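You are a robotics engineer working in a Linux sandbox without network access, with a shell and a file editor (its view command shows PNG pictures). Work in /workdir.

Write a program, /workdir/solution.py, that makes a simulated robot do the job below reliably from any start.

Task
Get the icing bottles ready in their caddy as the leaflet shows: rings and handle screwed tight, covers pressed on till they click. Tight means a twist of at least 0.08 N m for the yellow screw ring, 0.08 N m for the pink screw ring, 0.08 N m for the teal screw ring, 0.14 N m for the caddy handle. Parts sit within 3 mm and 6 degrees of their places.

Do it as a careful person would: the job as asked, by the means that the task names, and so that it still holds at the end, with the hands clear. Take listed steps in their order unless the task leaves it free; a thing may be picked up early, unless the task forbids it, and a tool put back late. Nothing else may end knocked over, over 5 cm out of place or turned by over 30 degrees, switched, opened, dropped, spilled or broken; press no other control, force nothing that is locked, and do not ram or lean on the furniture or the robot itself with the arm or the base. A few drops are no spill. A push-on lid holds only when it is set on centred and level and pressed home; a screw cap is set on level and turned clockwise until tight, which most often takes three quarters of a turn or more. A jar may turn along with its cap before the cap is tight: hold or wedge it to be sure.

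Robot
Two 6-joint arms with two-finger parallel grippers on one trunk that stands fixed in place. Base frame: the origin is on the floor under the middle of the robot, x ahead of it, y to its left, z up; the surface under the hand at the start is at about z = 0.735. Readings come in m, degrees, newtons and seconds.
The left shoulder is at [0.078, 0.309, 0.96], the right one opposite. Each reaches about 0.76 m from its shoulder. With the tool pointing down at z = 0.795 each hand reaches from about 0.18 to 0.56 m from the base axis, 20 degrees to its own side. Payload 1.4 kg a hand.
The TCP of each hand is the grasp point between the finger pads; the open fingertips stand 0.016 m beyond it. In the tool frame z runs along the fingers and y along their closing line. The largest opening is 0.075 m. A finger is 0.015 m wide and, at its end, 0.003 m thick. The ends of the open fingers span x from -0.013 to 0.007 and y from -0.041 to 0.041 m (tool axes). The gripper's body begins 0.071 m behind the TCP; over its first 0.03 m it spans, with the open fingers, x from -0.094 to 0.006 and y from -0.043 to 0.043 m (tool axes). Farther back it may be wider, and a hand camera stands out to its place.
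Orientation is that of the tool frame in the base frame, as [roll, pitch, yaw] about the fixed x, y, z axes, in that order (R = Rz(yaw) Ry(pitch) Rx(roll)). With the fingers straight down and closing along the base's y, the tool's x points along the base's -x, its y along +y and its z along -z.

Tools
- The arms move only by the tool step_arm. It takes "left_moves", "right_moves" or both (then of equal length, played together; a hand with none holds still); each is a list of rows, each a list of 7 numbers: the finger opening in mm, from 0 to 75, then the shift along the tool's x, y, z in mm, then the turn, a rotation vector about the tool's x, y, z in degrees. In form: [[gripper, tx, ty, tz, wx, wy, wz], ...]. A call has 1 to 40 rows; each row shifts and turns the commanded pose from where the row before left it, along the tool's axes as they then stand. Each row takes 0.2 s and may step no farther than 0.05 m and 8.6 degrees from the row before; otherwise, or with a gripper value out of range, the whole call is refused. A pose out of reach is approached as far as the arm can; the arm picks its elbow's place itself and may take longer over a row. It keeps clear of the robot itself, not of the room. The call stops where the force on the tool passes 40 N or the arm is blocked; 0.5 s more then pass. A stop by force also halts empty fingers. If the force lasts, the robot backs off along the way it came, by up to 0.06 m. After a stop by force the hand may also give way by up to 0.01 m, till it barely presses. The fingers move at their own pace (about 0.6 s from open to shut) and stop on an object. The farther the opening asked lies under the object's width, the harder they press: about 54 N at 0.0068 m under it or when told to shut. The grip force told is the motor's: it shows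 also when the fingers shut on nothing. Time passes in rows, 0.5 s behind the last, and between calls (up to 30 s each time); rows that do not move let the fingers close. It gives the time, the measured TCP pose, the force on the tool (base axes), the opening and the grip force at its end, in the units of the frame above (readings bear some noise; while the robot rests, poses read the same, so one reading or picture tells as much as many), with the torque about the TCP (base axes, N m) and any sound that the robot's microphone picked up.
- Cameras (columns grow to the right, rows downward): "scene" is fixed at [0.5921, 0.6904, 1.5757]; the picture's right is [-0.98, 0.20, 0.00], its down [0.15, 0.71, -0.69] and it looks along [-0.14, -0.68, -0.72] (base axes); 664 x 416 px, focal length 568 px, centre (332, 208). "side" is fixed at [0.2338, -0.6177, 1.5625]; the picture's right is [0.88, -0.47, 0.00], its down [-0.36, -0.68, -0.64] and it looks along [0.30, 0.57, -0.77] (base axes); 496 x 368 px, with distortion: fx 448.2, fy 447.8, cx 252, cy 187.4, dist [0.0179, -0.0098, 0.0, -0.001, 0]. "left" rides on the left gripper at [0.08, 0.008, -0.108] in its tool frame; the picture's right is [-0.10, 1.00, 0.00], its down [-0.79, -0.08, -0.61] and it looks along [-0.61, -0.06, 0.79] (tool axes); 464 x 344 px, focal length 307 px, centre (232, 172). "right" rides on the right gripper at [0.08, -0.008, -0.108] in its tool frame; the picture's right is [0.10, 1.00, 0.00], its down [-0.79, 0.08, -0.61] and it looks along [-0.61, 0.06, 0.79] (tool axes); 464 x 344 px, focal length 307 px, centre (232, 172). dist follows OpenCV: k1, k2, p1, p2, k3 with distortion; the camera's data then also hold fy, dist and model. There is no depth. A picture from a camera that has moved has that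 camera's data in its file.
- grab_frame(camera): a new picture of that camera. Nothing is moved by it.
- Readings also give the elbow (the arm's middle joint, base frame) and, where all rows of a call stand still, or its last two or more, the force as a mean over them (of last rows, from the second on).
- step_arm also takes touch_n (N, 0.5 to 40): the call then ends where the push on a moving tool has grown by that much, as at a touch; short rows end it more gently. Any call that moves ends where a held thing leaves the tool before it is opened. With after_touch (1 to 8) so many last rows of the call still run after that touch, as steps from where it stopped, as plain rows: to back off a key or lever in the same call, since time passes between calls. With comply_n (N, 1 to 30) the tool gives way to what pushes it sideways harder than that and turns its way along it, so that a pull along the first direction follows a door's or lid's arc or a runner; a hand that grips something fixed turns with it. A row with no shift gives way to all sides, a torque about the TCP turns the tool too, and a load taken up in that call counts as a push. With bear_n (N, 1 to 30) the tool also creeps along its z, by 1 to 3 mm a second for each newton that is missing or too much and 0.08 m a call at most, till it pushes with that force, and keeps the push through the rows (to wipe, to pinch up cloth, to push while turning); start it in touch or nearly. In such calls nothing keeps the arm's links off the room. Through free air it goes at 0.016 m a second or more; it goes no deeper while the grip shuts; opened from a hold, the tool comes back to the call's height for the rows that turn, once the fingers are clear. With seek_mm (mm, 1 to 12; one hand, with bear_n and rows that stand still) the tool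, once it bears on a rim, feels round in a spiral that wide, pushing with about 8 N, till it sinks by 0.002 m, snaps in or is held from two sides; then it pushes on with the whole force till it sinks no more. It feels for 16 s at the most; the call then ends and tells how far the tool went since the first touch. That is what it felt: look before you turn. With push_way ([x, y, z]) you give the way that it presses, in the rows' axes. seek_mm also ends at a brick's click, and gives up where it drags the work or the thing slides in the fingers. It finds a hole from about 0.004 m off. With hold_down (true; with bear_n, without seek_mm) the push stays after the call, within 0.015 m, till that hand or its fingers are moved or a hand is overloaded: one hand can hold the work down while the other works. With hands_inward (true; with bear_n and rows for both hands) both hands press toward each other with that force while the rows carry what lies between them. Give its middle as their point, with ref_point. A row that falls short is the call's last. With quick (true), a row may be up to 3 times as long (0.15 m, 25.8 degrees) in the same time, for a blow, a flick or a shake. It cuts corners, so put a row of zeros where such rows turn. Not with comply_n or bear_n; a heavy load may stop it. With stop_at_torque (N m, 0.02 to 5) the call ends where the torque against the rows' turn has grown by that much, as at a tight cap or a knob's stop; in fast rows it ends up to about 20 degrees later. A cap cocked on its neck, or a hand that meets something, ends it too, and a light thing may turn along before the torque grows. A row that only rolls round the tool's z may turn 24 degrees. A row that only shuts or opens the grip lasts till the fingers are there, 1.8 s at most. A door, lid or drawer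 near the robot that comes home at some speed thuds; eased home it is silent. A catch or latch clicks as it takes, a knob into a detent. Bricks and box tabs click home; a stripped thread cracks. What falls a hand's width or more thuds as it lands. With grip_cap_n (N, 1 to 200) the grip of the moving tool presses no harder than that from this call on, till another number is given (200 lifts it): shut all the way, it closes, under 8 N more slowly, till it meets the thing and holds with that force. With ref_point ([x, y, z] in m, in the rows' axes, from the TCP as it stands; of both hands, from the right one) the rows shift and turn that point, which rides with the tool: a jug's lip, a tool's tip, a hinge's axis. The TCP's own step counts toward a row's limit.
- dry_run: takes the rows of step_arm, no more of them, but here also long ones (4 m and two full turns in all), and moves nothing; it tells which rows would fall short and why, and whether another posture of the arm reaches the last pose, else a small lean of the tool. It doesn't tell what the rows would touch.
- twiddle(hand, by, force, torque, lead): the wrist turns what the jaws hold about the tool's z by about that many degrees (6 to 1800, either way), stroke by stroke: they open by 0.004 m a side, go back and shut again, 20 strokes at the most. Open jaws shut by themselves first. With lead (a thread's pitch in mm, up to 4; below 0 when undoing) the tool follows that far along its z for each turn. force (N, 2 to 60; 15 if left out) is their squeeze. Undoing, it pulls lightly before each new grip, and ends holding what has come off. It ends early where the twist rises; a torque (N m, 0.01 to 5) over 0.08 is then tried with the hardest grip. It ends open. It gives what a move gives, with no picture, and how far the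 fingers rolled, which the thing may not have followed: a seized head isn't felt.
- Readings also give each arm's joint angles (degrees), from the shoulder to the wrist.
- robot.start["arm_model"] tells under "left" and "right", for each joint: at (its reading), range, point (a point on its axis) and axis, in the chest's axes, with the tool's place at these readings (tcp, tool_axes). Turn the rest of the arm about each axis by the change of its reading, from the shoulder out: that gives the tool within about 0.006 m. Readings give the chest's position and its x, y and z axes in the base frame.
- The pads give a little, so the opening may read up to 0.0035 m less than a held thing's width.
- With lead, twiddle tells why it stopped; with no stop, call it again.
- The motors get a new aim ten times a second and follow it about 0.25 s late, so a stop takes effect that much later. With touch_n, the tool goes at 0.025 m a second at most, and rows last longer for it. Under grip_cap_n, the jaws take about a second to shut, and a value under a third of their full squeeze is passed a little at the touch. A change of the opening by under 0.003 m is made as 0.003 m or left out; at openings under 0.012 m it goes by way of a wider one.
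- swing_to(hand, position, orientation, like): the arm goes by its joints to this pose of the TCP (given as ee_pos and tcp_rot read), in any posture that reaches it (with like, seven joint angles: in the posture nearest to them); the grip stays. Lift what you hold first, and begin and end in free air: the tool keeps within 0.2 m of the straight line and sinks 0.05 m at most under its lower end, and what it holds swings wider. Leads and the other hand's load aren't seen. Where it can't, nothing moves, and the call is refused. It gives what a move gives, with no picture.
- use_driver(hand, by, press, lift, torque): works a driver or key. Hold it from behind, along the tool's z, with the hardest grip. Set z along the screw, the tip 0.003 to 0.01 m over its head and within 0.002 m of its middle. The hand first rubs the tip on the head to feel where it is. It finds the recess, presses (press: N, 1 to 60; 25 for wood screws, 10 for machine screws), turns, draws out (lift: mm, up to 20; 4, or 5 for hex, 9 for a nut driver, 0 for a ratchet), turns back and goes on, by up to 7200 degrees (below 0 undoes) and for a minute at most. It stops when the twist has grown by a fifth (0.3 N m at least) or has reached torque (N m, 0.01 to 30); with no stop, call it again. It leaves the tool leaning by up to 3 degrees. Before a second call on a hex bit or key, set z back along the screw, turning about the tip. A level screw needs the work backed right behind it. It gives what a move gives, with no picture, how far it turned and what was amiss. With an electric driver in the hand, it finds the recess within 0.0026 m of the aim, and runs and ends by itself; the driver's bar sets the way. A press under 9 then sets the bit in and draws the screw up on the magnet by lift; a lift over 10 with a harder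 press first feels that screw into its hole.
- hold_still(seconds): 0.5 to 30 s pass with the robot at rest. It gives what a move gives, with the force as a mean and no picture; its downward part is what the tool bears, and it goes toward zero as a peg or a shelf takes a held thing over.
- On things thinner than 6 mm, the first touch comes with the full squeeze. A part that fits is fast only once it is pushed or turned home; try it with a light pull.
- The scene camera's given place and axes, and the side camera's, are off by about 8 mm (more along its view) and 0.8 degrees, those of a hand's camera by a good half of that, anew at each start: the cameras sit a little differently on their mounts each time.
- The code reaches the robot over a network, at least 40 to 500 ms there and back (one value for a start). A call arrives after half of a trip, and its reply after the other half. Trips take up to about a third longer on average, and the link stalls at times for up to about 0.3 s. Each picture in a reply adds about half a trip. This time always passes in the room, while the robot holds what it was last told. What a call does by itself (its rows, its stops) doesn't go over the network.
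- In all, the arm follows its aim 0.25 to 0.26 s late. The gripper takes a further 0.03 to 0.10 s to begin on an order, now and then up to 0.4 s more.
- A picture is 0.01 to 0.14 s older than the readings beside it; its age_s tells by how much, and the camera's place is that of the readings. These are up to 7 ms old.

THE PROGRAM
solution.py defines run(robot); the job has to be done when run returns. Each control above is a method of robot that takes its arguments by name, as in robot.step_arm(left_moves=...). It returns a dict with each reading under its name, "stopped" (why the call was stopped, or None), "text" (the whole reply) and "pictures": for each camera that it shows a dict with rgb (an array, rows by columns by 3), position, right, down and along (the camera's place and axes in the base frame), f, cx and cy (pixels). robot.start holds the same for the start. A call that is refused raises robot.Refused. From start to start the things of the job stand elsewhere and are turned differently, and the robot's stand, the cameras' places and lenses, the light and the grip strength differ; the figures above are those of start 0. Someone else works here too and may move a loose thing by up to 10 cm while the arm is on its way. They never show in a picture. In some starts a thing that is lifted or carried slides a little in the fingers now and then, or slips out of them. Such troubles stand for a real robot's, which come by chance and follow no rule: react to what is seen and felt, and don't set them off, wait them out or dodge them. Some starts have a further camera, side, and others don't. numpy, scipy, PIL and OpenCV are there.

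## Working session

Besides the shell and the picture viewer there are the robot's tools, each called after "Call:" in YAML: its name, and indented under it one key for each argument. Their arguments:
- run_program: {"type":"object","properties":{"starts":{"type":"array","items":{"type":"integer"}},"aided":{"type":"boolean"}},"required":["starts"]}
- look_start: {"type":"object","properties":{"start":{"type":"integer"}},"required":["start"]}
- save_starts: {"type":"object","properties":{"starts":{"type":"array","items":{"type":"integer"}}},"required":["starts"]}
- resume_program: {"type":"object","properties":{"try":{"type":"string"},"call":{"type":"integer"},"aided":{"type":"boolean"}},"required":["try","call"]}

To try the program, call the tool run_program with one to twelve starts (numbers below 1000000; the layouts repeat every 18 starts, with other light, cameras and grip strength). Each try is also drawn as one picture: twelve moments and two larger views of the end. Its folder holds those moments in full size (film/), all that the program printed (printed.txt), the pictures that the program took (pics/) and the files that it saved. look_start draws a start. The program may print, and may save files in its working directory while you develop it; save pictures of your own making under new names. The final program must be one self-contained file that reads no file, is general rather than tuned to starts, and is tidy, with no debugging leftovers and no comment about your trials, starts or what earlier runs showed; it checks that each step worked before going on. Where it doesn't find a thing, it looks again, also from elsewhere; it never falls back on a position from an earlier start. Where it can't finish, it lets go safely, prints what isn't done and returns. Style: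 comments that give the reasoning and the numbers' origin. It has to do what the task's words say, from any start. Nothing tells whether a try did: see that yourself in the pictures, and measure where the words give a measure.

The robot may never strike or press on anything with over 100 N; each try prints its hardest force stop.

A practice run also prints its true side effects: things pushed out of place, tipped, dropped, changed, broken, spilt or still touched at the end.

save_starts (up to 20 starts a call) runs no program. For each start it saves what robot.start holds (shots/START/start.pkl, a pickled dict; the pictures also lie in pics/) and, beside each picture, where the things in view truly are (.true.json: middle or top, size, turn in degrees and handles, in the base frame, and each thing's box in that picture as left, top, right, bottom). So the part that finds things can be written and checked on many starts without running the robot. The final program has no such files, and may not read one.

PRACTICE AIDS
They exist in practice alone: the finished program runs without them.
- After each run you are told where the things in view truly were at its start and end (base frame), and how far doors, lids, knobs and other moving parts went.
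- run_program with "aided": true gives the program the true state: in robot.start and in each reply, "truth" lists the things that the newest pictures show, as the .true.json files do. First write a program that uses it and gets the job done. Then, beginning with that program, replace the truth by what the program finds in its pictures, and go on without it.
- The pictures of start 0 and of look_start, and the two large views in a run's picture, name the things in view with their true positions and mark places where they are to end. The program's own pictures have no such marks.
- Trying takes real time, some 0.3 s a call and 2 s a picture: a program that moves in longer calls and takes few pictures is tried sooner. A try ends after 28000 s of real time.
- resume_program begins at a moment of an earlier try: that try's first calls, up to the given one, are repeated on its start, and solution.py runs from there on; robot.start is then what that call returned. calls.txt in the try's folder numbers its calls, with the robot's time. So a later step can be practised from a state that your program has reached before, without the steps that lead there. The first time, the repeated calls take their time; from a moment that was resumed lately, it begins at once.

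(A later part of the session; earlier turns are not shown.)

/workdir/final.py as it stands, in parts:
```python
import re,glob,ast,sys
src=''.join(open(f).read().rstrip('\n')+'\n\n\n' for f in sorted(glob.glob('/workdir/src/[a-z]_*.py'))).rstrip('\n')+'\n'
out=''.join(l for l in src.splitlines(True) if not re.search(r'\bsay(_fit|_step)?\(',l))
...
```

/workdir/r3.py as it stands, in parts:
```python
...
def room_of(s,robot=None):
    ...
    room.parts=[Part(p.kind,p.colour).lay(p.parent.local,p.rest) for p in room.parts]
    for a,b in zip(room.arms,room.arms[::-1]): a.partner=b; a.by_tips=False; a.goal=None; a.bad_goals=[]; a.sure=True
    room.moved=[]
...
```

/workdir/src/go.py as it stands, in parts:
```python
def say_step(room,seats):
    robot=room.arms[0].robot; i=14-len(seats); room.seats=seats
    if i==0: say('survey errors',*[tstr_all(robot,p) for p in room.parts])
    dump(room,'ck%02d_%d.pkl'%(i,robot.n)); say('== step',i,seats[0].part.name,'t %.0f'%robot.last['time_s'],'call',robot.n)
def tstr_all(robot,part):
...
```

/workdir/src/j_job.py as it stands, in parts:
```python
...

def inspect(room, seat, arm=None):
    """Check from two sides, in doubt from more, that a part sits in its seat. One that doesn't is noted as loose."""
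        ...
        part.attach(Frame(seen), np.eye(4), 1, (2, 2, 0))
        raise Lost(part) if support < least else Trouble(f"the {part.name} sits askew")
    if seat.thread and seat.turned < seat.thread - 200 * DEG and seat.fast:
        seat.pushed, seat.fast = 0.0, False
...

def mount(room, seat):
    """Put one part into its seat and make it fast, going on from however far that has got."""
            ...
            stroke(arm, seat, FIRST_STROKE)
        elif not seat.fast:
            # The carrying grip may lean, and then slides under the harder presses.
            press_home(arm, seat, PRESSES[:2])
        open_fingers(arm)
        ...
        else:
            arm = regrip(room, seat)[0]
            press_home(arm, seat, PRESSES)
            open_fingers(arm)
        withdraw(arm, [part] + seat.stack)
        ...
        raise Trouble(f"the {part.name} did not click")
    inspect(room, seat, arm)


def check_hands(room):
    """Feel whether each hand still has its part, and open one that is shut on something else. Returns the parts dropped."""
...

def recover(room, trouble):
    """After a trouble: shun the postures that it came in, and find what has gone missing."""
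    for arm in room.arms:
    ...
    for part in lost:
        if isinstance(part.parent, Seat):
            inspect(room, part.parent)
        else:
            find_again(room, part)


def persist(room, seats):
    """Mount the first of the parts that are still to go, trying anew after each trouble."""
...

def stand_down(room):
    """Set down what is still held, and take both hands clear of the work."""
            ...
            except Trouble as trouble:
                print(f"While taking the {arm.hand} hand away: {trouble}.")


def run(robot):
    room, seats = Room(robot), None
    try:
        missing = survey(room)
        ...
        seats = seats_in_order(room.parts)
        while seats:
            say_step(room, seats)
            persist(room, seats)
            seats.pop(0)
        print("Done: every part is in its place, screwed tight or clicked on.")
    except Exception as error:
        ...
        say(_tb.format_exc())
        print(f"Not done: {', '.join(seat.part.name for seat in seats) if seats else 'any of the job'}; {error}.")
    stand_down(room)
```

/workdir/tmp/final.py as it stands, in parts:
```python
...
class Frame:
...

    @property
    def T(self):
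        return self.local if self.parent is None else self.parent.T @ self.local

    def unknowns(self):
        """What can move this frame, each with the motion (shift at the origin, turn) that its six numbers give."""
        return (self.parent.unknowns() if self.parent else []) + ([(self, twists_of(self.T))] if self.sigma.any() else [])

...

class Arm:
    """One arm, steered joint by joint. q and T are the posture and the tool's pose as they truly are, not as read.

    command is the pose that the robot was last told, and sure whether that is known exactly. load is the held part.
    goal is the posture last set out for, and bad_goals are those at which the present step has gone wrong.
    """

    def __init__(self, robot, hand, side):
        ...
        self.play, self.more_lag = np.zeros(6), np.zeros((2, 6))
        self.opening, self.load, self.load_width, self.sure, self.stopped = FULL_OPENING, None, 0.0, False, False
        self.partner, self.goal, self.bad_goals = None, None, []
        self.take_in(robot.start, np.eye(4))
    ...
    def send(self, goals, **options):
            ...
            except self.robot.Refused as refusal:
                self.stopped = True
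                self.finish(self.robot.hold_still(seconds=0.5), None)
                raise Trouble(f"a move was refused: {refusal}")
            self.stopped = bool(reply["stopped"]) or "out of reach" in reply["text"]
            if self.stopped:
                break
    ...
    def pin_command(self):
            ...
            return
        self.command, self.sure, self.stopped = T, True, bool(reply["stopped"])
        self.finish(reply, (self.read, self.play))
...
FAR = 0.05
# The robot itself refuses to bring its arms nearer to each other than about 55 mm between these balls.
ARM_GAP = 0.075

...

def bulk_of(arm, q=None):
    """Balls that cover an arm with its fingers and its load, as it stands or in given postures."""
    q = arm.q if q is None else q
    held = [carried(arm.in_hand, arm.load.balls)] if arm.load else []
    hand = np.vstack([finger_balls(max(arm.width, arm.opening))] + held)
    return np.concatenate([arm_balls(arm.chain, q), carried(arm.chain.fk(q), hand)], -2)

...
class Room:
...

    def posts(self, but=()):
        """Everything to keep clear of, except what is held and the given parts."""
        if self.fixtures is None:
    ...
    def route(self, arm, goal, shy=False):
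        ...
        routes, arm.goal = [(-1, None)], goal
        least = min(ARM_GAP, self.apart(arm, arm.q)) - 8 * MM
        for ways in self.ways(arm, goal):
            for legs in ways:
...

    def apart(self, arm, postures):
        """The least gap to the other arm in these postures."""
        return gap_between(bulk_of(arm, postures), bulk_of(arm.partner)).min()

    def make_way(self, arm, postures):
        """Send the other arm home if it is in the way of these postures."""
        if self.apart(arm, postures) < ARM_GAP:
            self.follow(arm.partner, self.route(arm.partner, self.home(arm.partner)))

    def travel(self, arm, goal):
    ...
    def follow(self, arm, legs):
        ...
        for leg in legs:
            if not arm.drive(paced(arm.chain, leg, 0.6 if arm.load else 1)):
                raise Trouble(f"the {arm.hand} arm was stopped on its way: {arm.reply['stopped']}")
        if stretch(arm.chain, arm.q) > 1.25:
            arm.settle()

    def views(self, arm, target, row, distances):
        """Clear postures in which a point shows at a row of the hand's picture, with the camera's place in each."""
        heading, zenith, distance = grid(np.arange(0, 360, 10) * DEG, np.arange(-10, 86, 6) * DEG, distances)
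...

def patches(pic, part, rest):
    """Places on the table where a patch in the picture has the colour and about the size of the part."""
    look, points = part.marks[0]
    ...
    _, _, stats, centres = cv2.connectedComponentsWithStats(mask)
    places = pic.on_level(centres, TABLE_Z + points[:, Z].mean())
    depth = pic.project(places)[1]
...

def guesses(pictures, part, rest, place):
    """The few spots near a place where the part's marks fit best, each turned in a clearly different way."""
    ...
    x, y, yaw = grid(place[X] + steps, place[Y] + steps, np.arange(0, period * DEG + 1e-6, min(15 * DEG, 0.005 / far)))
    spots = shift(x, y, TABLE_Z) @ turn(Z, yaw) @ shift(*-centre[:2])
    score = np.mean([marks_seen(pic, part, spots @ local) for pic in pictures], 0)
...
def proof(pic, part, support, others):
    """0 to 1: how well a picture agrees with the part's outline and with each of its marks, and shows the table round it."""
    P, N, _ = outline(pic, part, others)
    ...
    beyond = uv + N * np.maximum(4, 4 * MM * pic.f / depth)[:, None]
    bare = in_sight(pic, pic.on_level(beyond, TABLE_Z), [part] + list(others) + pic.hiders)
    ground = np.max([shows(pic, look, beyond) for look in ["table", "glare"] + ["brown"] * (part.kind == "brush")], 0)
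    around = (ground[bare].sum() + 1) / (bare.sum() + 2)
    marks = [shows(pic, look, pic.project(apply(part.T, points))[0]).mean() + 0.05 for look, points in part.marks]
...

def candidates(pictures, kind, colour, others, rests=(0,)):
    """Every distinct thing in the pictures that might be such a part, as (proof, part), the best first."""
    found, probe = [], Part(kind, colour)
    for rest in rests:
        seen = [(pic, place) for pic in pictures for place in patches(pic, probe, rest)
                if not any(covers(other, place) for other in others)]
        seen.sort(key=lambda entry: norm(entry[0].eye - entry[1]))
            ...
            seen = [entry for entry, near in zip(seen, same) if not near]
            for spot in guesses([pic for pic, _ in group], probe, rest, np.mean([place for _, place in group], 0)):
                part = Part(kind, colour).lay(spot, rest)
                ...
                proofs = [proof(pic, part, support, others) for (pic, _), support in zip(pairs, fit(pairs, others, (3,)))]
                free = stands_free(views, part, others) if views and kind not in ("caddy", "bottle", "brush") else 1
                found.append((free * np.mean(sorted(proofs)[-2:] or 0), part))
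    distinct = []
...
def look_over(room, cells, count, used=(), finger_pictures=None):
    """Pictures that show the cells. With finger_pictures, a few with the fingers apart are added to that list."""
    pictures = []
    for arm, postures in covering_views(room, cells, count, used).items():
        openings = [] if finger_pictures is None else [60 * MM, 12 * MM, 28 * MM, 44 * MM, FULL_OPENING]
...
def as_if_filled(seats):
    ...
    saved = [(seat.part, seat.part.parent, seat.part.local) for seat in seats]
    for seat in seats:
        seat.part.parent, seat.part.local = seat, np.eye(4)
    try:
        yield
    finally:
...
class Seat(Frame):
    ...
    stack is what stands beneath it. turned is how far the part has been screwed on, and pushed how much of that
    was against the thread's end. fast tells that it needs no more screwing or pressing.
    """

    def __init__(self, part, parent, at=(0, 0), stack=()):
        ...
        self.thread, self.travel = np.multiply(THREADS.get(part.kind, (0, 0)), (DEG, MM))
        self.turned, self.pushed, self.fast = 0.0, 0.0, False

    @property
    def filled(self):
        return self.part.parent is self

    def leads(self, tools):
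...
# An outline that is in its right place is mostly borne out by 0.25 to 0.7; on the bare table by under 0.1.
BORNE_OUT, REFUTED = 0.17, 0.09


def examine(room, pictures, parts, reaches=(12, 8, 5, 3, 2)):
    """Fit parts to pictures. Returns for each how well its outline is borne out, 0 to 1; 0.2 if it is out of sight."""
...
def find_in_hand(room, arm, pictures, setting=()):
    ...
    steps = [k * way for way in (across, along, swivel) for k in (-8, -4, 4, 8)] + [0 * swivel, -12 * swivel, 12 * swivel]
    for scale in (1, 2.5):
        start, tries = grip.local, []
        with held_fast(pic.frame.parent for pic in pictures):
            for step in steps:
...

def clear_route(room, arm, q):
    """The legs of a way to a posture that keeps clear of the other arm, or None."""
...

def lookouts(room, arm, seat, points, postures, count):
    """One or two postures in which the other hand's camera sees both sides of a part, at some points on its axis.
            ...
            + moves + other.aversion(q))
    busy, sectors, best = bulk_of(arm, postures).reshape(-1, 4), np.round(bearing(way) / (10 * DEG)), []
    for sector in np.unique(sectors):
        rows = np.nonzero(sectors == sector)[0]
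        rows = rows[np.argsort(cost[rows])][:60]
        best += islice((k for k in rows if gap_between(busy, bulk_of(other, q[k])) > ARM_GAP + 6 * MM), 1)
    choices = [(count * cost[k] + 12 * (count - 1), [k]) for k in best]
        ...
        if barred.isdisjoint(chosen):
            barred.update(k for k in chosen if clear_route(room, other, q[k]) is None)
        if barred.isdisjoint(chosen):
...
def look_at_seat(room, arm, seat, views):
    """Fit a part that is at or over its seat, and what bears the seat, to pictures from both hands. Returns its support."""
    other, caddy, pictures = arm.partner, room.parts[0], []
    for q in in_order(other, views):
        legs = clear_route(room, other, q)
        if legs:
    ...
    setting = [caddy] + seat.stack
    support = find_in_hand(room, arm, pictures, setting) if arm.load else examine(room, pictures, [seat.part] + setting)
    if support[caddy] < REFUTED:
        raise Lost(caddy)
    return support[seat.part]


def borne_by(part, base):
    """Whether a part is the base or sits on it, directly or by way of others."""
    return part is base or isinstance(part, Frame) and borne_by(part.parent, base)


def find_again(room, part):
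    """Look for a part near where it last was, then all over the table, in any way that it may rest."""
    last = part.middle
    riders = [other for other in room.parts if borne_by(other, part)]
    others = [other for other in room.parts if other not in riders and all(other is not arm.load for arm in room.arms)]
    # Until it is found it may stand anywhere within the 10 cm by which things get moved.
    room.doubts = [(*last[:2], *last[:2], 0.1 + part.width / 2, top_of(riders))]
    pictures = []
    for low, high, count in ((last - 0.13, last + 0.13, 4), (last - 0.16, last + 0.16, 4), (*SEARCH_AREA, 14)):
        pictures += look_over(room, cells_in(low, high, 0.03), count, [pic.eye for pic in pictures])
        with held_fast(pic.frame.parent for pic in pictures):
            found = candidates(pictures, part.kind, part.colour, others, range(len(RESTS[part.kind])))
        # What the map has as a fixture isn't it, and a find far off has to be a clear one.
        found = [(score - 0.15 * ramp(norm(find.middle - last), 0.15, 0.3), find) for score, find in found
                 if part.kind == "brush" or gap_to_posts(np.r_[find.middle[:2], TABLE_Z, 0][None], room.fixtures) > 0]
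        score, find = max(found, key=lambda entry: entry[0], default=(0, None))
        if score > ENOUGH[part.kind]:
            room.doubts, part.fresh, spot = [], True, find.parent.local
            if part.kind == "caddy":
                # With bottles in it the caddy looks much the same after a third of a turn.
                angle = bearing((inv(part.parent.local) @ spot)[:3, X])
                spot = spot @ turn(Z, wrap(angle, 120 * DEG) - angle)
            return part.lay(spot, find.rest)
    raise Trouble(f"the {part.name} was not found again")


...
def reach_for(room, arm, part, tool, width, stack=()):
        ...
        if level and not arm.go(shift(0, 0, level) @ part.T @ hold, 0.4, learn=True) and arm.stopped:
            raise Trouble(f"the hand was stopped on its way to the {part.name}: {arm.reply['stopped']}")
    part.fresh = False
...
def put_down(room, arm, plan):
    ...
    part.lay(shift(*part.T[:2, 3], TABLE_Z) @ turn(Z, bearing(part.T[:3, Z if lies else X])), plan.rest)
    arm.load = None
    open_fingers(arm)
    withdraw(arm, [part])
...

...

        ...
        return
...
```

```bash
cd /workdir && cat > tmp/e1.py <<'E'
import sys; sys.path.insert(0,'/workdir')
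from ed import *
sub('c_arm',
'''class Arm:
    """One arm, steered''','''CROWDED = "the other arm was too near"


def why_stopped(reply):
    """Why a move didn't get to its end, or None."""
    if "meet the other arm" in reply["text"]:
        return CROWDED
    return reply["stopped"] or ("it was out of reach" if "out of reach" in reply["text"] else None)


class Arm:
    """One arm, steered''',
'''    goal is the posture last set out for, and bad_goals are those at which the present step has gone wrong.
''','''    goal is the posture last set out for, and bad_goals are those at which the present step has gone wrong.
    balks is how often in the present step the robot has halted it for coming too near to the other arm.
''',
'''FULL_OPENING, None, 0.0, False, False
        self.by_tips, self.partner, self.goal, self.bad_goals = False, None, None, []''',
'''FULL_OPENING, None, 0.0, False, None
        self.by_tips, self.partner, self.goal, self.bad_goals, self.balks = False, None, None, [], 0''',
'''                self.stopped = True
''','''                self.stopped = str(refusal)
''',
'''            self.stopped = bool(reply["stopped"]) or "out of reach" in reply["text"]
''','''            self.stopped = why_stopped(reply)
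            self.balks += self.stopped == CROWDED
''',
'''T, True, bool(reply["stopped"])''','''T, True, reply["stopped"]''')

sub('d_room',
'''# The robot itself refuses to bring its arms nearer to each other than about 55 mm between these balls.
''','''# The robot itself halts an arm 40 to 65 mm short of the other, as measured between these balls.
''',
'''def bulk_of(arm, q=None):
    """Balls that cover an arm with its fingers and its load, as it stands or in given postures."""
    q = arm.q if q is None else q
''','''def bulk_of(arm, q=None, as_read=False):
    """Balls that cover an arm with its fingers and its load, as it stands or in given postures.

    With as_read they are where the robot itself takes the arm to be, which is what counts between the two arms.
    """
    q, chain = arm.q if q is None else q, arm.plain if as_read else arm.chain
''',
'''np.concatenate([arm_balls(arm.chain, q), carried(arm.chain.fk(q), hand)], -2)''','''np.concatenate([arm_balls(chain, q), carried(chain.fk(q), hand)], -2)''',
'''    def posts(self, but=()):
''','''    @property
    def arm_gap(self):
        """The gap to keep between the arms. It is widened each time that the robot finds it too small."""
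        return ARM_GAP + 10 * MM * min(4, sum(arm.balks for arm in self.arms))

    def posts(self, but=()):
''',
'''        least = min(ARM_GAP, self.apart(arm, arm.q)) - 8 * MM
''','''        least = min(self.arm_gap - 8 * MM, self.apart(arm, arm.q) - MM)
''',
'''    def apart(self, arm, postures):
        """The least gap to the other arm in these postures."""
        return gap_between(bulk_of(arm, postures), bulk_of(arm.partner)).min()
''','''    def route_past(self, arm, goal):
        """The legs of a way to a posture that keeps clear of the other arm, or None."""
        if np.abs(goal - arm.q).max() < 2 * DEG:
            return []
        try:
            return self.route(arm, goal, shy=True)
        except Trouble:
            return None

    def apart(self, arm, postures):
        """The least gap to the other arm in these postures."""
        return gap_between(bulk_of(arm, postures, as_read=True), bulk_of(arm.partner, as_read=True)).min()
''',
'''        if self.apart(arm, postures) < ARM_GAP:
            self.follow(arm.partner, self.route(arm.partner, self.home(arm.partner)))
''','''        if self.apart(arm, postures) < self.arm_gap:
            other, home = arm.partner, self.home(arm.partner)
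            self.follow(other, self.route_past(other, home) or self.route(other, home))
''',
'''            if not arm.drive(paced(arm.chain, leg, 0.6 if arm.load else 1)):
                raise Trouble(f"the {arm.hand} arm was stopped on its way: {arm.reply['stopped']}")
''','''            if not arm.drive(paced(arm.chain, leg, 0.6 if arm.load else 1)):
                reason, come = arm.stopped, leg[:np.abs(leg - arm.q).max(1).argmin() + 1]
                if reason == CROWDED and len(come) > 1:
                    # Left so near, it would bar nearly every move of the other arm.
                    arm.drive(paced(arm.chain, come[::-1], 0.6))
                raise Trouble(f"the {arm.hand} arm was stopped on its way: {reason}")
''')

fn('i_work','def clear_route','def lookouts','')
sub('i_work',
'''BORNE_OUT, REFUTED = 0.17, 0.09
''','''BORNE_OUT, REFUTED = 0.17, 0.09
# A bottle's bare spout bears out part of a nozzle's outline, by up to 0.2.
NOZZLE_SEEN = 0.23
''',
'''    for scale in (1, 2.5):
        start, tries = grip.local, []
''','''    if part.length > 0.05:
        # A long part can sink a long way between the pads and still be held.
        steps += [np.r_[-grip.T[Z, :3] * (1, 0, 1) * k * MM, 0, 0, 0] for k in (13, 19, 25)]
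    for scale in (1, 2.5):
        start, tries = grip.local, []
''',
'''    busy, sectors, best = bulk_of(arm, postures).reshape(-1, 4), np.round(bearing(way) / (10 * DEG)), []
''','''    busy, sectors, best = bulk_of(arm, postures, as_read=True).reshape(-1, 4), np.round(bearing(way) / (10 * DEG)), []
''',
'''gap_between(busy, bulk_of(other, q[k])) > ARM_GAP + 6 * MM), 1)''','''gap_between(busy, bulk_of(other, q[k], as_read=True)) > room.arm_gap + 6 * MM), 1)''',
'''if clear_route(room, other, q[k]) is None)''','''if room.route_past(other, q[k]) is None)''',
'''legs = clear_route(room, other, q)''','''legs = room.route_past(other, q)''',
'''to pictures from both hands. Returns its support."""''','''to pictures from both hands. Returns the supports."""''',
'''    support = find_in_hand(room, arm, pictures, setting) if arm.load else examine(room, pictures, [seat.part] + setting)
''','''    held = arm.load is seat.part
    support = find_in_hand(room, arm, pictures, setting) if held else examine(room, pictures, [seat.part] + setting)
''',
'''        raise Lost(caddy)
    return support[seat.part]
''','''        raise Lost(caddy)
    return support


def inspect(room, seat, arm=None):
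    """Check from two sides, in doubt from more, that a part sits in its seat. One that doesn't is noted as loose."""
    part = seat.part
    # The other hand watches, so it has to be an empty one.
    arm = arm or min(room.arms, key=lambda arm: (not arm.load, norm(arm.T[:3, 3] - part.middle)))
    meant, play = shift(*part.local[:2, 3], -seat.travel) if seat.thread and seat.fast else part.local, part.sigma
    points = apply(part.T, UP * part.length * np.array([[0.5], [0.7], [0.9]]))
    # Rings and covers hide much of what tells them from the things beneath, and one that came fast is surely there.
    least = {"bottle": BORNE_OUT, "nozzle": NOZZLE_SEEN, "brush": BORNE_OUT}.get(part.kind, 0 if seat.fast else REFUTED)
    for count in (1, 2):
        views = lookouts(room, arm, seat, points, arm.q[None], count)
        part.local = meant
        part.expect(3, (4, 4, 4 * (part.kind == "bottle")))
        try:
            support, seen = look_at_seat(room, arm, seat, views)[part], part.T
        finally:
            off = step_of(inv(meant) @ part.local)
            part.local, part.prior, part.sigma = meant, meant, play
        say('  final', off / U6, '%.2f' % support, tstr(arm.robot, part, True))
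        # These limits are the task's 3 mm and 6 degrees plus the fit's own error; a part that is in can't be off by so much.
        if support >= least and off[Z] < 4 * MM and norm(off[:2]) < 4 * MM and norm(off[3:]) < 9 * DEG:
            return
        arm.partner.bad_goals.append(views[0])
    if support < least or not seat.thread and part.kind != "cover":
        seat.vacate(seen)
        raise Lost(part) if support < least else Trouble(f"the {part.name} sits askew")
    if seat.thread and seat.turned < seat.thread - 200 * DEG and seat.fast:
        seat.pushed, seat.fast = 0.0, False
        raise Trouble(f"the {part.name} stopped short of its thread's end")
''',
'''    """Look for a part near where it last was, then all over the table, in any way that it may rest."""
    last = part.middle
''','''    """Look for a part near where it last was, then all over the table, in any way that it may rest."""
    last, caddy = part.middle, room.parts[0]
    for arm in room.arms:
        if arm.load:
            room.travel(arm, room.home(arm))
''',
'''    pictures = []
    for low, high, count in (''','''    # A small part may have fallen onto the caddy.
    grounds, pictures = [None] + [caddy] * bool(part.length < 0.04 and norm(last - caddy.middle) < 0.25), []
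    for low, high, count in (''',
'''            found = candidates(pictures, part.kind, part.colour, others, range(len(RESTS[part.kind])))
''','''            found = [entry for ground in grounds
                     for entry in candidates(pictures, part.kind, part.colour, others, range(len(RESTS[part.kind])), ground)]
''',
'''    raise Trouble(f"the {part.name} was not found again")
''','''    raise Lost(part)
''',
'''to the {part.name}: {arm.reply['stopped']}")''','''to the {part.name}: {arm.stopped}")''',
'''was stopped: {arm.reply['stopped']}")''','''was stopped: {arm.stopped}")''',
'''    """Set the held part just above the entry pose, as seen from several sides."""
    for last in (False, False, False, True):
        look_at_seat(room, arm, seat, views)
''','''    """Set the held part just above the entry pose, as seen from several sides, unless it has slid in by itself."""
    for last in (False, False, False, True):
        support = look_at_seat(room, arm, seat, views)
        # This is the last chance to see that the nozzle is still there.
        if seat.part.kind == "ring" and support[seat.stack[-1]] < NOZZLE_SEEN:
            inspect(room, seat.stack[-1].parent, arm)
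''',
'''        if last or norm(off[:2]) < 3 * MM and''','''        if last or seat.entered or norm(off[:2]) < 3 * MM and''',
'''    if seat.depth > seat.rim:
        # The nozzle's cone leads the way.
        arm.go(tool(seat.rim + 6 * MM), 0.15, learn=True)
    elif part.kind != "bottle":
''','''    outside = not seat.entered
    if outside and seat.depth > seat.rim:
        # The nozzle's cone leads the way.
        arm.go(tool(seat.rim + 6 * MM), 0.15, learn=True)
    elif outside and part.kind != "bottle":
''',
'''    if part.kind in LEAD_IN:
        if part.kind == "bottle":''','''    if outside and part.kind in LEAD_IN:
        if part.kind == "bottle":''',
'''            part.attach(seat, np.eye(4), 0.6, (0.7, 0.7, 1.5 * (part.kind == "bottle")))
            arm.load, seat.turned, seat.pushed, seat.fast = None, 0.0, 0.0, not seat.thread and part.kind != "cover"
            return
''','''            arm.load = None
            return seat.fill()
''',
'''def stroke(arm, seat, angle):''','''def grip_in_seat(arm, seat, squeeze):
    """Grip a part to make it fast. If what is met is thinner, and the part was never turned, then it isn't there."""
    width = GRIPS[seat.part.kind][0][1] * MM
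    if grip(arm, width, squeeze):
        return
    if arm.width < width - 5 * MM and not seat.turned:
        seat.vacate(seat.part.T)
        raise Lost(seat.part)
    raise Trouble(f"the {seat.part.name} was not gripped in its place")


def stroke(arm, seat, angle):''',
'''        if seat.turned > give_up or not grip(arm, GRIPS[part.kind][0][1] * MM, TWIST_SQUEEZE[part.kind]):
            raise Trouble(f"the {part.name} did not come tight")
''','''        if seat.turned > give_up:
            raise Trouble(f"the {part.name} did not come tight")
        grip_in_seat(arm, seat, TWIST_SQUEEZE[part.kind])
''',
'''    """Press the gripped cover down, harder each time, until it clicks. That is done by friction, so with the hardest grip."""
    if not grip(arm, GRIPS["cover"][0][1] * MM, HARDEST):
        return
''','''    """Press the cover down, harder each time, until it clicks. That is done by friction, so it needs the hardest grip."""
''')

sub('h_plan',
'''fast tells that it needs no more screwing or pressing.
''','''fast tells that it needs no more screwing or pressing, and done that it has passed the
    last check.
''',
'''        self.turned, self.pushed, self.fast = 0.0, 0.0, False

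    @property
    def filled(self):
        return self.part.parent is self
''','''        self.turned, self.pushed, self.fast, self.done = 0.0, 0.0, False, False

    @property
    def filled(self):
        return self.part.parent is self

    @property
    def entered(self):
        """Whether the part's foot is well past the rim."""
        foot = (inv(self.T) @ self.part.T)[:3, 3]
        return foot[Z] < self.rim - 4 * MM and norm(foot[:2]) < 7 * MM

    def fill(self):
        """Note the part as set in, within the play of its fit."""
        self.part.attach(self, np.eye(4), 0.6, (0.7, 0.7, 1.5 * (self.part.kind == "bottle")))
        self.turned, self.pushed, self.fast = 0.0, 0.0, not self.thread and self.part.kind != "cover"

    def vacate(self, T):
        """Note the part as loose, and last seen in this pose."""
        self.part.attach(Frame(T), np.eye(4), 1, (2, 2, 0))
        self.done = False
''')

sub('f_find',
'''def patches(pic, part, rest):
    """Places on the table where a patch''','''def patches(pic, part, rest, level):
    """Places on a level where a patch''',
'''pic.on_level(centres, TABLE_Z + points''','''pic.on_level(centres, level + points''',
'''def guesses(pictures, part, rest, place):''','''def guesses(pictures, part, rest, place, level):''',
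'''shift(x, y, TABLE_Z) @ turn(Z, yaw)''','''shift(x, y, level) @ turn(Z, yaw)''',
'''and shows the table round it."""''','''and shows bare ground round it."""''',
'''    bare = in_sight(pic, pic.on_level(beyond, TABLE_Z), [part] + list(others) + pic.hiders)
    ground = np.max([shows(pic, look, beyond) for look in ["table", "glare"] + ["brown"] * (part.kind == "brush")], 0)
''','''    level = part.parent.T[Z, 3]
    bare = in_sight(pic, pic.on_level(beyond, level), [part] + list(others) + pic.hiders)
    # The brush's stand and the caddy are of a darker wood than the table.
    looks = ["table", "glare"] + ["brown"] * bool(part.kind == "brush" or level > TABLE_Z + 0.02)
    ground = np.max([shows(pic, look, beyond) for look in looks], 0)
''',
'''def candidates(pictures, kind, colour, others, rests=(0,)):
    """Every distinct thing in the pictures that might be such a part, as (proof, part), the best first."""
    found, probe = [], Part(kind, colour)
''','''def candidates(pictures, kind, colour, others, rests=(0,), caddy=None):
    """Every distinct thing on the table, or else on the caddy, that might be such a part, as (proof, part), the best first."""
    found, probe = [], Part(kind, colour)
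    level, beneath = (TABLE_Z + CADDY_TOP * MM, [caddy]) if caddy else (TABLE_Z, [])
''',
'''patches(pic, probe, rest)
                if not any(covers(other, place) for other in others)]''','''patches(pic, probe, rest, level)
                if [other for other in others if covers(other, place)] == beneath]''',
'''np.mean([place for _, place in group], 0)):''','''np.mean([place for _, place in group], 0), level):''',
'''                free = stands_free(views, part, others) if views and kind not in ("caddy", "bottle", "brush") else 1
''','''                exempt = caddy or not views or kind in ("caddy", "bottle", "brush")
                free = 1 if exempt else stands_free(views, part, others)
''')

fn('j_job','def inspect','def mount','')
sub('j_job',
'''        elif not seat.fast:
            # The carrying grip may lean, and then slides under the harder presses.
''','''        elif not seat.fast and grip(arm, GRIPS["cover"][0][1] * MM, HARDEST):
            # The carrying grip may lean, and then slides under the harder presses.
''',
'''            arm = regrip(room, seat)[0]
''','''            arm = regrip(room, seat)[0]
            grip_in_seat(arm, seat, HARDEST)
''',
'''    inspect(room, seat, arm)

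''','''    inspect(room, seat, arm)
    seat.done = True

''',
'''def recover(room, trouble):
''','''def locate(room, seats, part):
    """Find a part that has gone missing. One that was last at or over its seat may well be in it."""
    for seat in seats:
        if seat.part is part and norm((part.T - seat.T)[:2, 3]) < 0.03:
            if not seat.filled:
                seat.fill()
            try:
                return inspect(room, seat)
            except Lost as lost:
                part = lost.part
    find_again(room, part)


def recover(room, seats, trouble):
''',
'''        if isinstance(part.parent, Seat):
            inspect(room, part.parent)
        else:
            find_again(room, part)
''','''        locate(room, seats, part)


def to_do(seats):
    return [seat for seat in seats if not seat.done]
''')
fn('j_job','def persist','def stand_down','''def persist(room, seats, seat):
    """Mount a part, trying anew after each trouble. An earlier one that has come out of its place is put back first."""
    trouble = None
    for arm in room.arms:
        arm.goal, arm.bad_goals, arm.balks = None, [], 0
    for _ in range(10):
        try:
            if trouble:
                recover(room, seats, trouble)
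            while not seat.done:
                make_room(room, to_do(seats))
                mount(room, to_do(seats)[0])
            return
        except Trouble as new_trouble:
            trouble = new_trouble
            say('TROUBLE', trouble, [a.stopped for a in room.arms], tstr(room.arms[0].robot, seat.part, True))
    raise trouble


''')
sub('j_job',
'''    room, seats = Room(robot), None
''','''    room, seats = Room(robot), []
''',
'''        while seats:
            say_step(room, seats)
            persist(room, seats)
            seats.pop(0)
''','''        for seat in seats:
            say_step(room, seats, seat)
            persist(room, seats, seat)
''',
'''        print(f"Not done: {', '.join(seat.part.name for seat in seats) if seats else 'any of the job'}; {error}.")
''','''        print(f"Not done: {', '.join(seat.part.name for seat in to_do(seats)) or 'any of the job'}; {error}.")
''',
'''                print(f"While taking the {arm.hand} hand away: {trouble}.")
''','''                print(f"While taking the {arm.hand} hand away: {trouble}.")
        if arm.load:
            print(f"The {arm.load.name} could not be set down, so the {arm.hand} hand still holds it.")
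''')
sub('spy','''def say_step(room,seats):
    robot=room.arms[0].robot; i=14-len(seats); room.seats=seats''','''def say_step(room,seats,seat):
    robot=room.arms[0].robot; i=seats.index(seat); room.seats=seats''',
"i,seats[0].part.name,","i,seat.part.name,")
E
python3 tmp/e1.py && python3 final.py tmp/sol_tidy.py && cat src/j_job.py | sed -n 1,125p
```

```text
Traceback (most recent call last):
  File "/workdir/tmp/e1.py", line 378, in <module>
    sub('spy','''def say_step(room,seats):
    ~~~^^^^^^^^^^^^^^^^^^^^^^^^^^^^^^^^^^^
  File "/workdir/ed.py", line 4, in sub
    assert s.count(a)==1,(f,s.count(a),a[:80]); s=s.replace(a,b)
           ^^^^^^^^^^^^^
AssertionError: ('spy', 0, 'def say_step(room,seats):\n    robot=room.arms[0].robot; i=14-len(seats); room.se')
```

```bash
cd /workdir && grep -n "say_step" -A4 src/spy.py | cat -A | cut -c1-200 | head; git status 2>/dev/null | head -2
```

```text
(no output)
```

```bash
cd /workdir && cat src/go.py; python3 - <<'E'
import sys; sys.path.insert(0,'/workdir')
from ed import *
sub('go','''def say_step(room,seats):
    robot=room.arms[0].robot; i=14-len(seats); room.seats=seats''','''def say_step(room,seats,seat):
    robot=room.arms[0].robot; i=seats.index(seat); room.seats=seats''',
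"i,seats[0].part.name,","i,seat.part.name,")
E
python3 final.py tmp/sol_tidy.py && cat src/j_job.py; cat r2.py dev.py | head -50
```

```text
def say_step(room,seats):
    robot=room.arms[0].robot; i=14-len(seats); room.seats=seats
    if i==0: say('survey errors',*[tstr_all(robot,p) for p in room.parts])
    dump(room,'ck%02d_%d.pkl'%(i,robot.n)); say('== step',i,seats[0].part.name,'t %.0f'%robot.last['time_s'],'call',robot.n)
def tstr_all(robot,part):
    T=[t for t in robot.seen.values() if tname(t)==part.name]
    return '%.0f'%(min(norm((part.middle-t['centre'])[:2]) for t in T)/MM) if T else '-'
_run=run
def run(robot):
    try: _run(Spy(robot))
    except Exception as e: say(_tb.format_exc()); print(repr(e))
unused ['_']
undefined []
2559 lines; longest [(126, 1880), (126, 1974), (126, 2136), (127, 1164), (127, 1288), (127, 1314), (127, 1995), (128, 1147), (128, 1351), (128, 1375), (128, 1890), (128, 2354)]
# ---------------------------------------------------------------- the job

def mount(room, seat):
    """Put one part into its seat and make it fast, going on from however far that has got."""
    part, arm = seat.part, None
    if not seat.filled:
        plan = fetch(room, seat)
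        arm = plan.arm
        insert(room, seat, plan)
        if seat.thread:
            room.make_way(arm, arm.joints_for(about(part, np.linspace(0, FIRST_STROKE, 4)) @ arm.T))
            stroke(arm, seat, FIRST_STROKE)
        elif not seat.fast and grip(arm, GRIPS["cover"][0][1] * MM, HARDEST):
            # The carrying grip may lean, and then slides under the harder presses.
            press_home(arm, seat, PRESSES[:2])
        open_fingers(arm)
        withdraw(arm, [part] + seat.stack)
    if not seat.fast:
        if seat.thread:
            arm = screw(room, seat)
        else:
            arm = regrip(room, seat)[0]
            grip_in_seat(arm, seat, HARDEST)
            press_home(arm, seat, PRESSES)
            open_fingers(arm)
        withdraw(arm, [part] + seat.stack)
    if not seat.fast:
        raise Trouble(f"the {part.name} did not click")
    inspect(room, seat, arm)
    seat.done = True


def check_hands(room):
    """Feel whether each hand still has its part, and open one that is shut on something else. Returns the parts dropped."""
    dropped = []
    for arm in room.arms:
        if arm.load:
            arm.set_fingers(0)
            if arm.width < arm.load_width - 5 * MM:
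                part, arm.load = arm.load, None
                dropped.append(part.lay(shift(*part.middle[:2], TABLE_Z), 0))
        if not arm.load and arm.opening == 0 and arm.width > 3 * MM:
            open_fingers(arm)
    return dropped


def locate(room, seats, part):
    """Find a part that has gone missing. One that was last at or over its seat may well be in it."""
    for seat in seats:
        if seat.part is part and norm((part.T - seat.T)[:2, 3]) < 0.03:
            if not seat.filled:
                seat.fill()
            try:
                return inspect(room, seat)
            except Lost as lost:
                part = lost.part
    find_again(room, part)


def recover(room, seats, trouble):
    """After a trouble: shun the postures that it came in, and find what has gone missing."""
    for arm in room.arms:
        if arm.goal is not None:
            arm.bad_goals.append(arm.goal)
        arm.goal = None
    lost = check_hands(room)
    if isinstance(trouble, Lost) and trouble.part not in lost:
        lost.append(trouble.part)
    for part in lost:
        locate(room, seats, part)


def to_do(seats):
    return [seat for seat in seats if not seat.done]


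def persist(room, seats, seat):
    """Mount a part, trying anew after each trouble. An earlier one that has come out of its place is put back first."""
    trouble = None
    for arm in room.arms:
        arm.goal, arm.bad_goals, arm.balks = None, [], 0
    for _ in range(10):
        try:
            if trouble:
                recover(room, seats, trouble)
            while not seat.done:
                make_room(room, to_do(seats))
                mount(room, to_do(seats)[0])
            return
        except Trouble as new_trouble:
            trouble = new_trouble
            say('TROUBLE', trouble, [a.stopped for a in room.arms], tstr(room.arms[0].robot, seat.part, True))
    raise trouble


def stand_down(room):
    """Set down what is still held, and take both hands clear of the work."""
    for arm in room.arms:
        for _ in range(3):
            try:
                check_hands(room)
                if arm.load:
                    put_down(room, arm, Plan(room, arm.load))
                room.travel(arm, room.home(arm))
                break
            except Trouble as trouble:
                print(f"While taking the {arm.hand} hand away: {trouble}.")
        if arm.load:
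            print(f"The {arm.load.name} could not be set down, so the {arm.hand} hand still holds it.")


def run(robot):
    room, seats = Room(robot), []
    try:
        missing = survey(room)
        if missing:
            raise Trouble("not found: " + ", ".join(missing))
        seats = seats_in_order(room.parts)
        for seat in seats:
            say_step(room, seats, seat)
            persist(room, seats, seat)
        print("Done: every part is in its place, screwed tight or clicked on.")
    except Exception as error:
        # Whatever ended the job, the hands still have to let go and get clear.
        say(_tb.format_exc())
        print(f"Not done: {', '.join(seat.part.name for seat in to_do(seats)) or 'any of the job'}; {error}.")
    stand_down(room)
from replay import *
G=lib("spy",*os.environ.get("EXP","").split(),"go"); globals().update({k:v for k,v in G.items() if not k.startswith('__') and k not in('load','runs')})
NAMES={'bottle caddy':'caddy','piping nozzle':'nozzle','nozzle cover':'cover','caddy handle':'handle','nozzle brush':'brush'}
def tname(t): return NAMES.get(t['name'],t['name'].replace(' icing','').replace(' screw',''))
def topview(room,s=2):
    im=cv2.resize(np.dstack([(room.free_table>0)*120+np.minimum(room.free_table*1500,100)]*3).astype('uint8'),None,fx=s,fy=s,interpolation=cv2.INTER_NEAREST)
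    px=lambda x,y:(int((y-WORK_AREA[0,1])/CELL*s),int((x-WORK_AREA[0,0])/CELL*s))
    for posts,c in((room.fixtures,(255,0,0)),([p for q in room.parts for p in q.posts],(0,0,255))):
        for p in posts: cv2.line(im,px(*p[:2]),px(*p[2:4]),c,max(1,int(2*p[4]/CELL*s)))
    return np.ascontiguousarray(im[::-1,::-1])
if __name__=='__main__':
  ims=[]
  for run in runs(11):
    if not os.path.exists(f'runs/{run}/survey.pkl'): continue
    room,pics=undump(f'runs/{run}/survey.pkl'); tr=load(run)[0][2]['truth']
    print(run[9:],' '.join('%s%.1f'%(p.kind[0],min([norm(p.middle[:2]-t['centre'][:2])/MM for t in tr if tname(t)==p.name] or [-1])) for p in room.parts))
    map_table(room,pics); ims.append(topview(room))
  mont(ims[:6],2,'tmp/p.png')
import pickle,sys,json,glob,os
os.environ.setdefault('OMP_NUM_THREADS','1')
import numpy as np, cv2
from PIL import Image
from mont import mont
np.set_printoptions(precision=3,suppress=True,linewidth=170)
def lib(*names):
    g={'__name__':'sol'}
    for f in sorted(glob.glob('/workdir/src/[a-z]_*.py'))+['/workdir/src/%s.py'%n for n in names]: exec(compile(open(f).read(),f,'exec'),g)
    return g
def load(run):
    out=[]
    with open(f'/workdir/runs/{run}/log.pkl','rb') as f:
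        try:
            while True: out.append(pickle.load(f))
        except (EOFError,pickle.UnpicklingError): pass
    files={}
    for p in sorted(glob.glob(f'/workdir/runs/{run}/pics/*.png'),key=lambda p:int(os.path.basename(p).split('_')[0])): files.setdefault(p.split('_')[-1][:-4],[]).append(p)
    for x in out:
        if x[0] not in('note','refused'):
            for c,d in x[2].get('pictures',{}).items():
                if files.get(c): d['file']=files[c].pop(0)
    return out
def with_rgb(run,r):
    r=dict(r); r['pictures']={c:dict(d,rgb=np.array(Image.open(d['file']).convert('RGB'))) for c,d in r.get('pictures',{}).items()}
    return r
def runs(n): return sorted((os.path.basename(p) for p in glob.glob('/workdir/runs/%03d_*'%n)),key=lambda s:int(s.split('start')[1]))
def overlay(G,pic,bodies,others=(),box=None,out=640,flip=True,gamma=1.0,focus=None,pad=24):
    pts=[];foc=[]; box=tuple(box) if isinstance(box,np.ndarray) else box
    for b in bodies:
        P,N,K=G['outline'](pic,b,others)
        if len(P):
```

```bash
cd /workdir && python3 - <<'E'
import sys; sys.path.insert(0,'/workdir')
from ed import *
sub('j_job','''may well be in it."""
''','''may well be in it."""
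    room.doubts = []
''')
s=open('r3.py').read().replace("a.bad_goals=[];","a.bad_goals=[]; a.balks=0;"); open('r3.py','w').write(s)
E
cat > src/exp13.py <<'E'
_START=int(_os.getcwd().split('start')[-1]) if 'start' in _os.getcwd() else 1
_rng=np.random.default_rng(_START); _mode=_START%6
if _mode>=4: ARM_GAP=0.03
_sio=seats_in_order
def seats_in_order(parts):
    s=_sio(parts); k=_START%3
    return s[:3]+([s[3+k],s[6+k],s[9+k]] if _mode<4 else s[3:5]+[s[13]])
_once=set()
def _first(tag):
    if tag in _once: return False
    _once.add(tag); return True
def _release(arm):
    arm.opening=min(0.075,arm.width+0.012); arm.send([arm.command]*4); arm.robot.hold_still(seconds=1)
    arm.load_width=1; arm.take_in(arm.robot.hold_still(seconds=0.5),arm.tool.local); arm.opening=0
    say('  DROPPED',arm.load.name,tstr(arm.robot,arm.load,True)); rise(arm,0.0)
    raise Lost(arm.load)
_hover=hover
def hover(room,arm,seat,entry,views):
    _hover(room,arm,seat,entry,views); k=seat.part.kind; i=room.seats.index(seat)
    if _mode>=4: return
    tool=lambda z,pose=np.eye(4): seat.T@shift(0,0,z)@pose@inv(arm.in_hand)
    if k=='bottle' and i==0 and _mode in(0,1) and _first('b0'):
        arm.go(tool(seat.rim+3*MM),0.1); _release(arm)
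    if k=='bottle' and i>0 and _first('b%d'%i):
        lead=inv(shift(0,0,seat.depth))@entry.local
        arm.go([tool(seat.rim+2*MM,lead),tool(seat.rim-4*MM,lead),tool(seat.rim-7*MM,lead)],0.1)
        if i==2: _release(arm)
        arm.load.parent.local=arm.load.parent.local@shift(*(arm.load.parent.T[2,:3]*(1,0,1)*0.019)); loosen(arm); say('  FOOLED')
        _hover(room,arm,seat,entry,views)
    if (k,_mode) in(('nozzle',1),('ring',1),('ring',3),('cover',0),('cover',2),('cover',3)) and _first(k): _release(arm)
_persist=persist
def persist(room,seats,seat):
    if seat.part.kind=='ring' and _mode<4:
        n=seat.stack[-1]; ns=n.parent; ns.vacate(n.T); c=room.parts[0]
        try:
            plan=Plan(room,n,ns); pick_up(room,n,plan); arm=plan.arm; rise(arm,0.02); best=None
            for k in range(400):
                a=_rng.random()*2*np.pi; r=(0.13 if _mode==1 else 0.05+0.028*_rng.random()); p=c.middle+r*np.array([np.cos(a),np.sin(a),0]); p[2]=TABLE_Z+(0.04 if _mode!=1 else 0.02)
                if norm((p-ns.T[:3,3])[:2])>0.1 or gap_to_posts(np.array([[*p,0.012]]),room.posts([c]))<0.006 or _mode!=1 and norm((p-apply(c.T,np.r_[BRUSH_HOLE,0]*MM))[:2])<0.02: continue
                T=shift(*p)@turn(Z,_rng.random()*2*np.pi)@turn(Y,(70*DEG if _mode in(0,3) else 0)*_rng.random())@inv(arm.in_hand)
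                T=shift(0,0,0.03*(_mode in(0,3)))@T
                cost=pose_costs(arm,T[None],np.array([0.018]),room.posts(),0.02)[0]
                if cost<8: best=T; break
            if best is None: best=shift(*(unit((ns.T[:3,3]-c.middle)*(1,1,0))*0.033))@arm.T
            room.travel(arm,arm.joints_for(best)); open_fingers(arm); arm.load=None; arm.robot.hold_still(seconds=1); n.attach(Frame(n.T),np.eye(4)); rise(arm,0.1); arm.snap()
            say('  DISPLACED',n.middle/MM,tstr(arm.robot,n,True))
        except Trouble as e: say('  EXP T.',e)
        ns.fill(); ns.done=True
    _persist(room,seats,seat)
E
python3 final.py tmp/sol_tidy.py; (python3 r5.py 12 > tmp/r5.txt 2>&1 & EXP=exp13 timeout 400 python3 r5.py 3 > tmp/r5b.txt 2>&1; wait); cat tmp/r5.txt tmp/r5b.txt; grep -v "fit@" tmp/say3.txt | grep -i "TROUBLE\|DROPPED\|DISPL\|Error\|step\|EXP" | head -40
```

```text
unused ['_']
undefined []
2560 lines; longest [(126, 1880), (126, 1974), (126, 2136), (127, 1164), (127, 1288), (127, 1314), (127, 1995), (128, 1147), (128, 1351), (128, 1375), (128, 1890), (128, 2354)]
Done: every part is in its place, screwed tight or clicked on.
2024.5000000002683 691 113.17105031013489
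Done: every part is in its place, screwed tight or clicked on.
756.9000000000296 259 32.932291746139526
survey errors - - - - - - - - - - - - - - -
== step 0 pink bottle t 0 call 0
  DROPPED pink bottle -
TROUBLE the pink bottle is not where it was [None, None] -
== step 1 teal bottle t 69 call 22
== step 2 yellow bottle t 189 call 65
  DROPPED yellow bottle -
TROUBLE the yellow bottle is not where it was [None, None] -
== step 3 nozzle t 248 call 88
  DROPPED nozzle -
TROUBLE the nozzle is not where it was [None, None] -
== step 4 teal ring t 329 call 115
  DISPLACED [ 458.0 -120.2  773.2] -
  DROPPED teal ring -
TROUBLE the teal ring is not where it was [None, None] -
== step 5 cover t 681 call 233
```

```bash
cd /workdir && ./mk.sh spy exp13 go
```

```text
2709 solution.py
```

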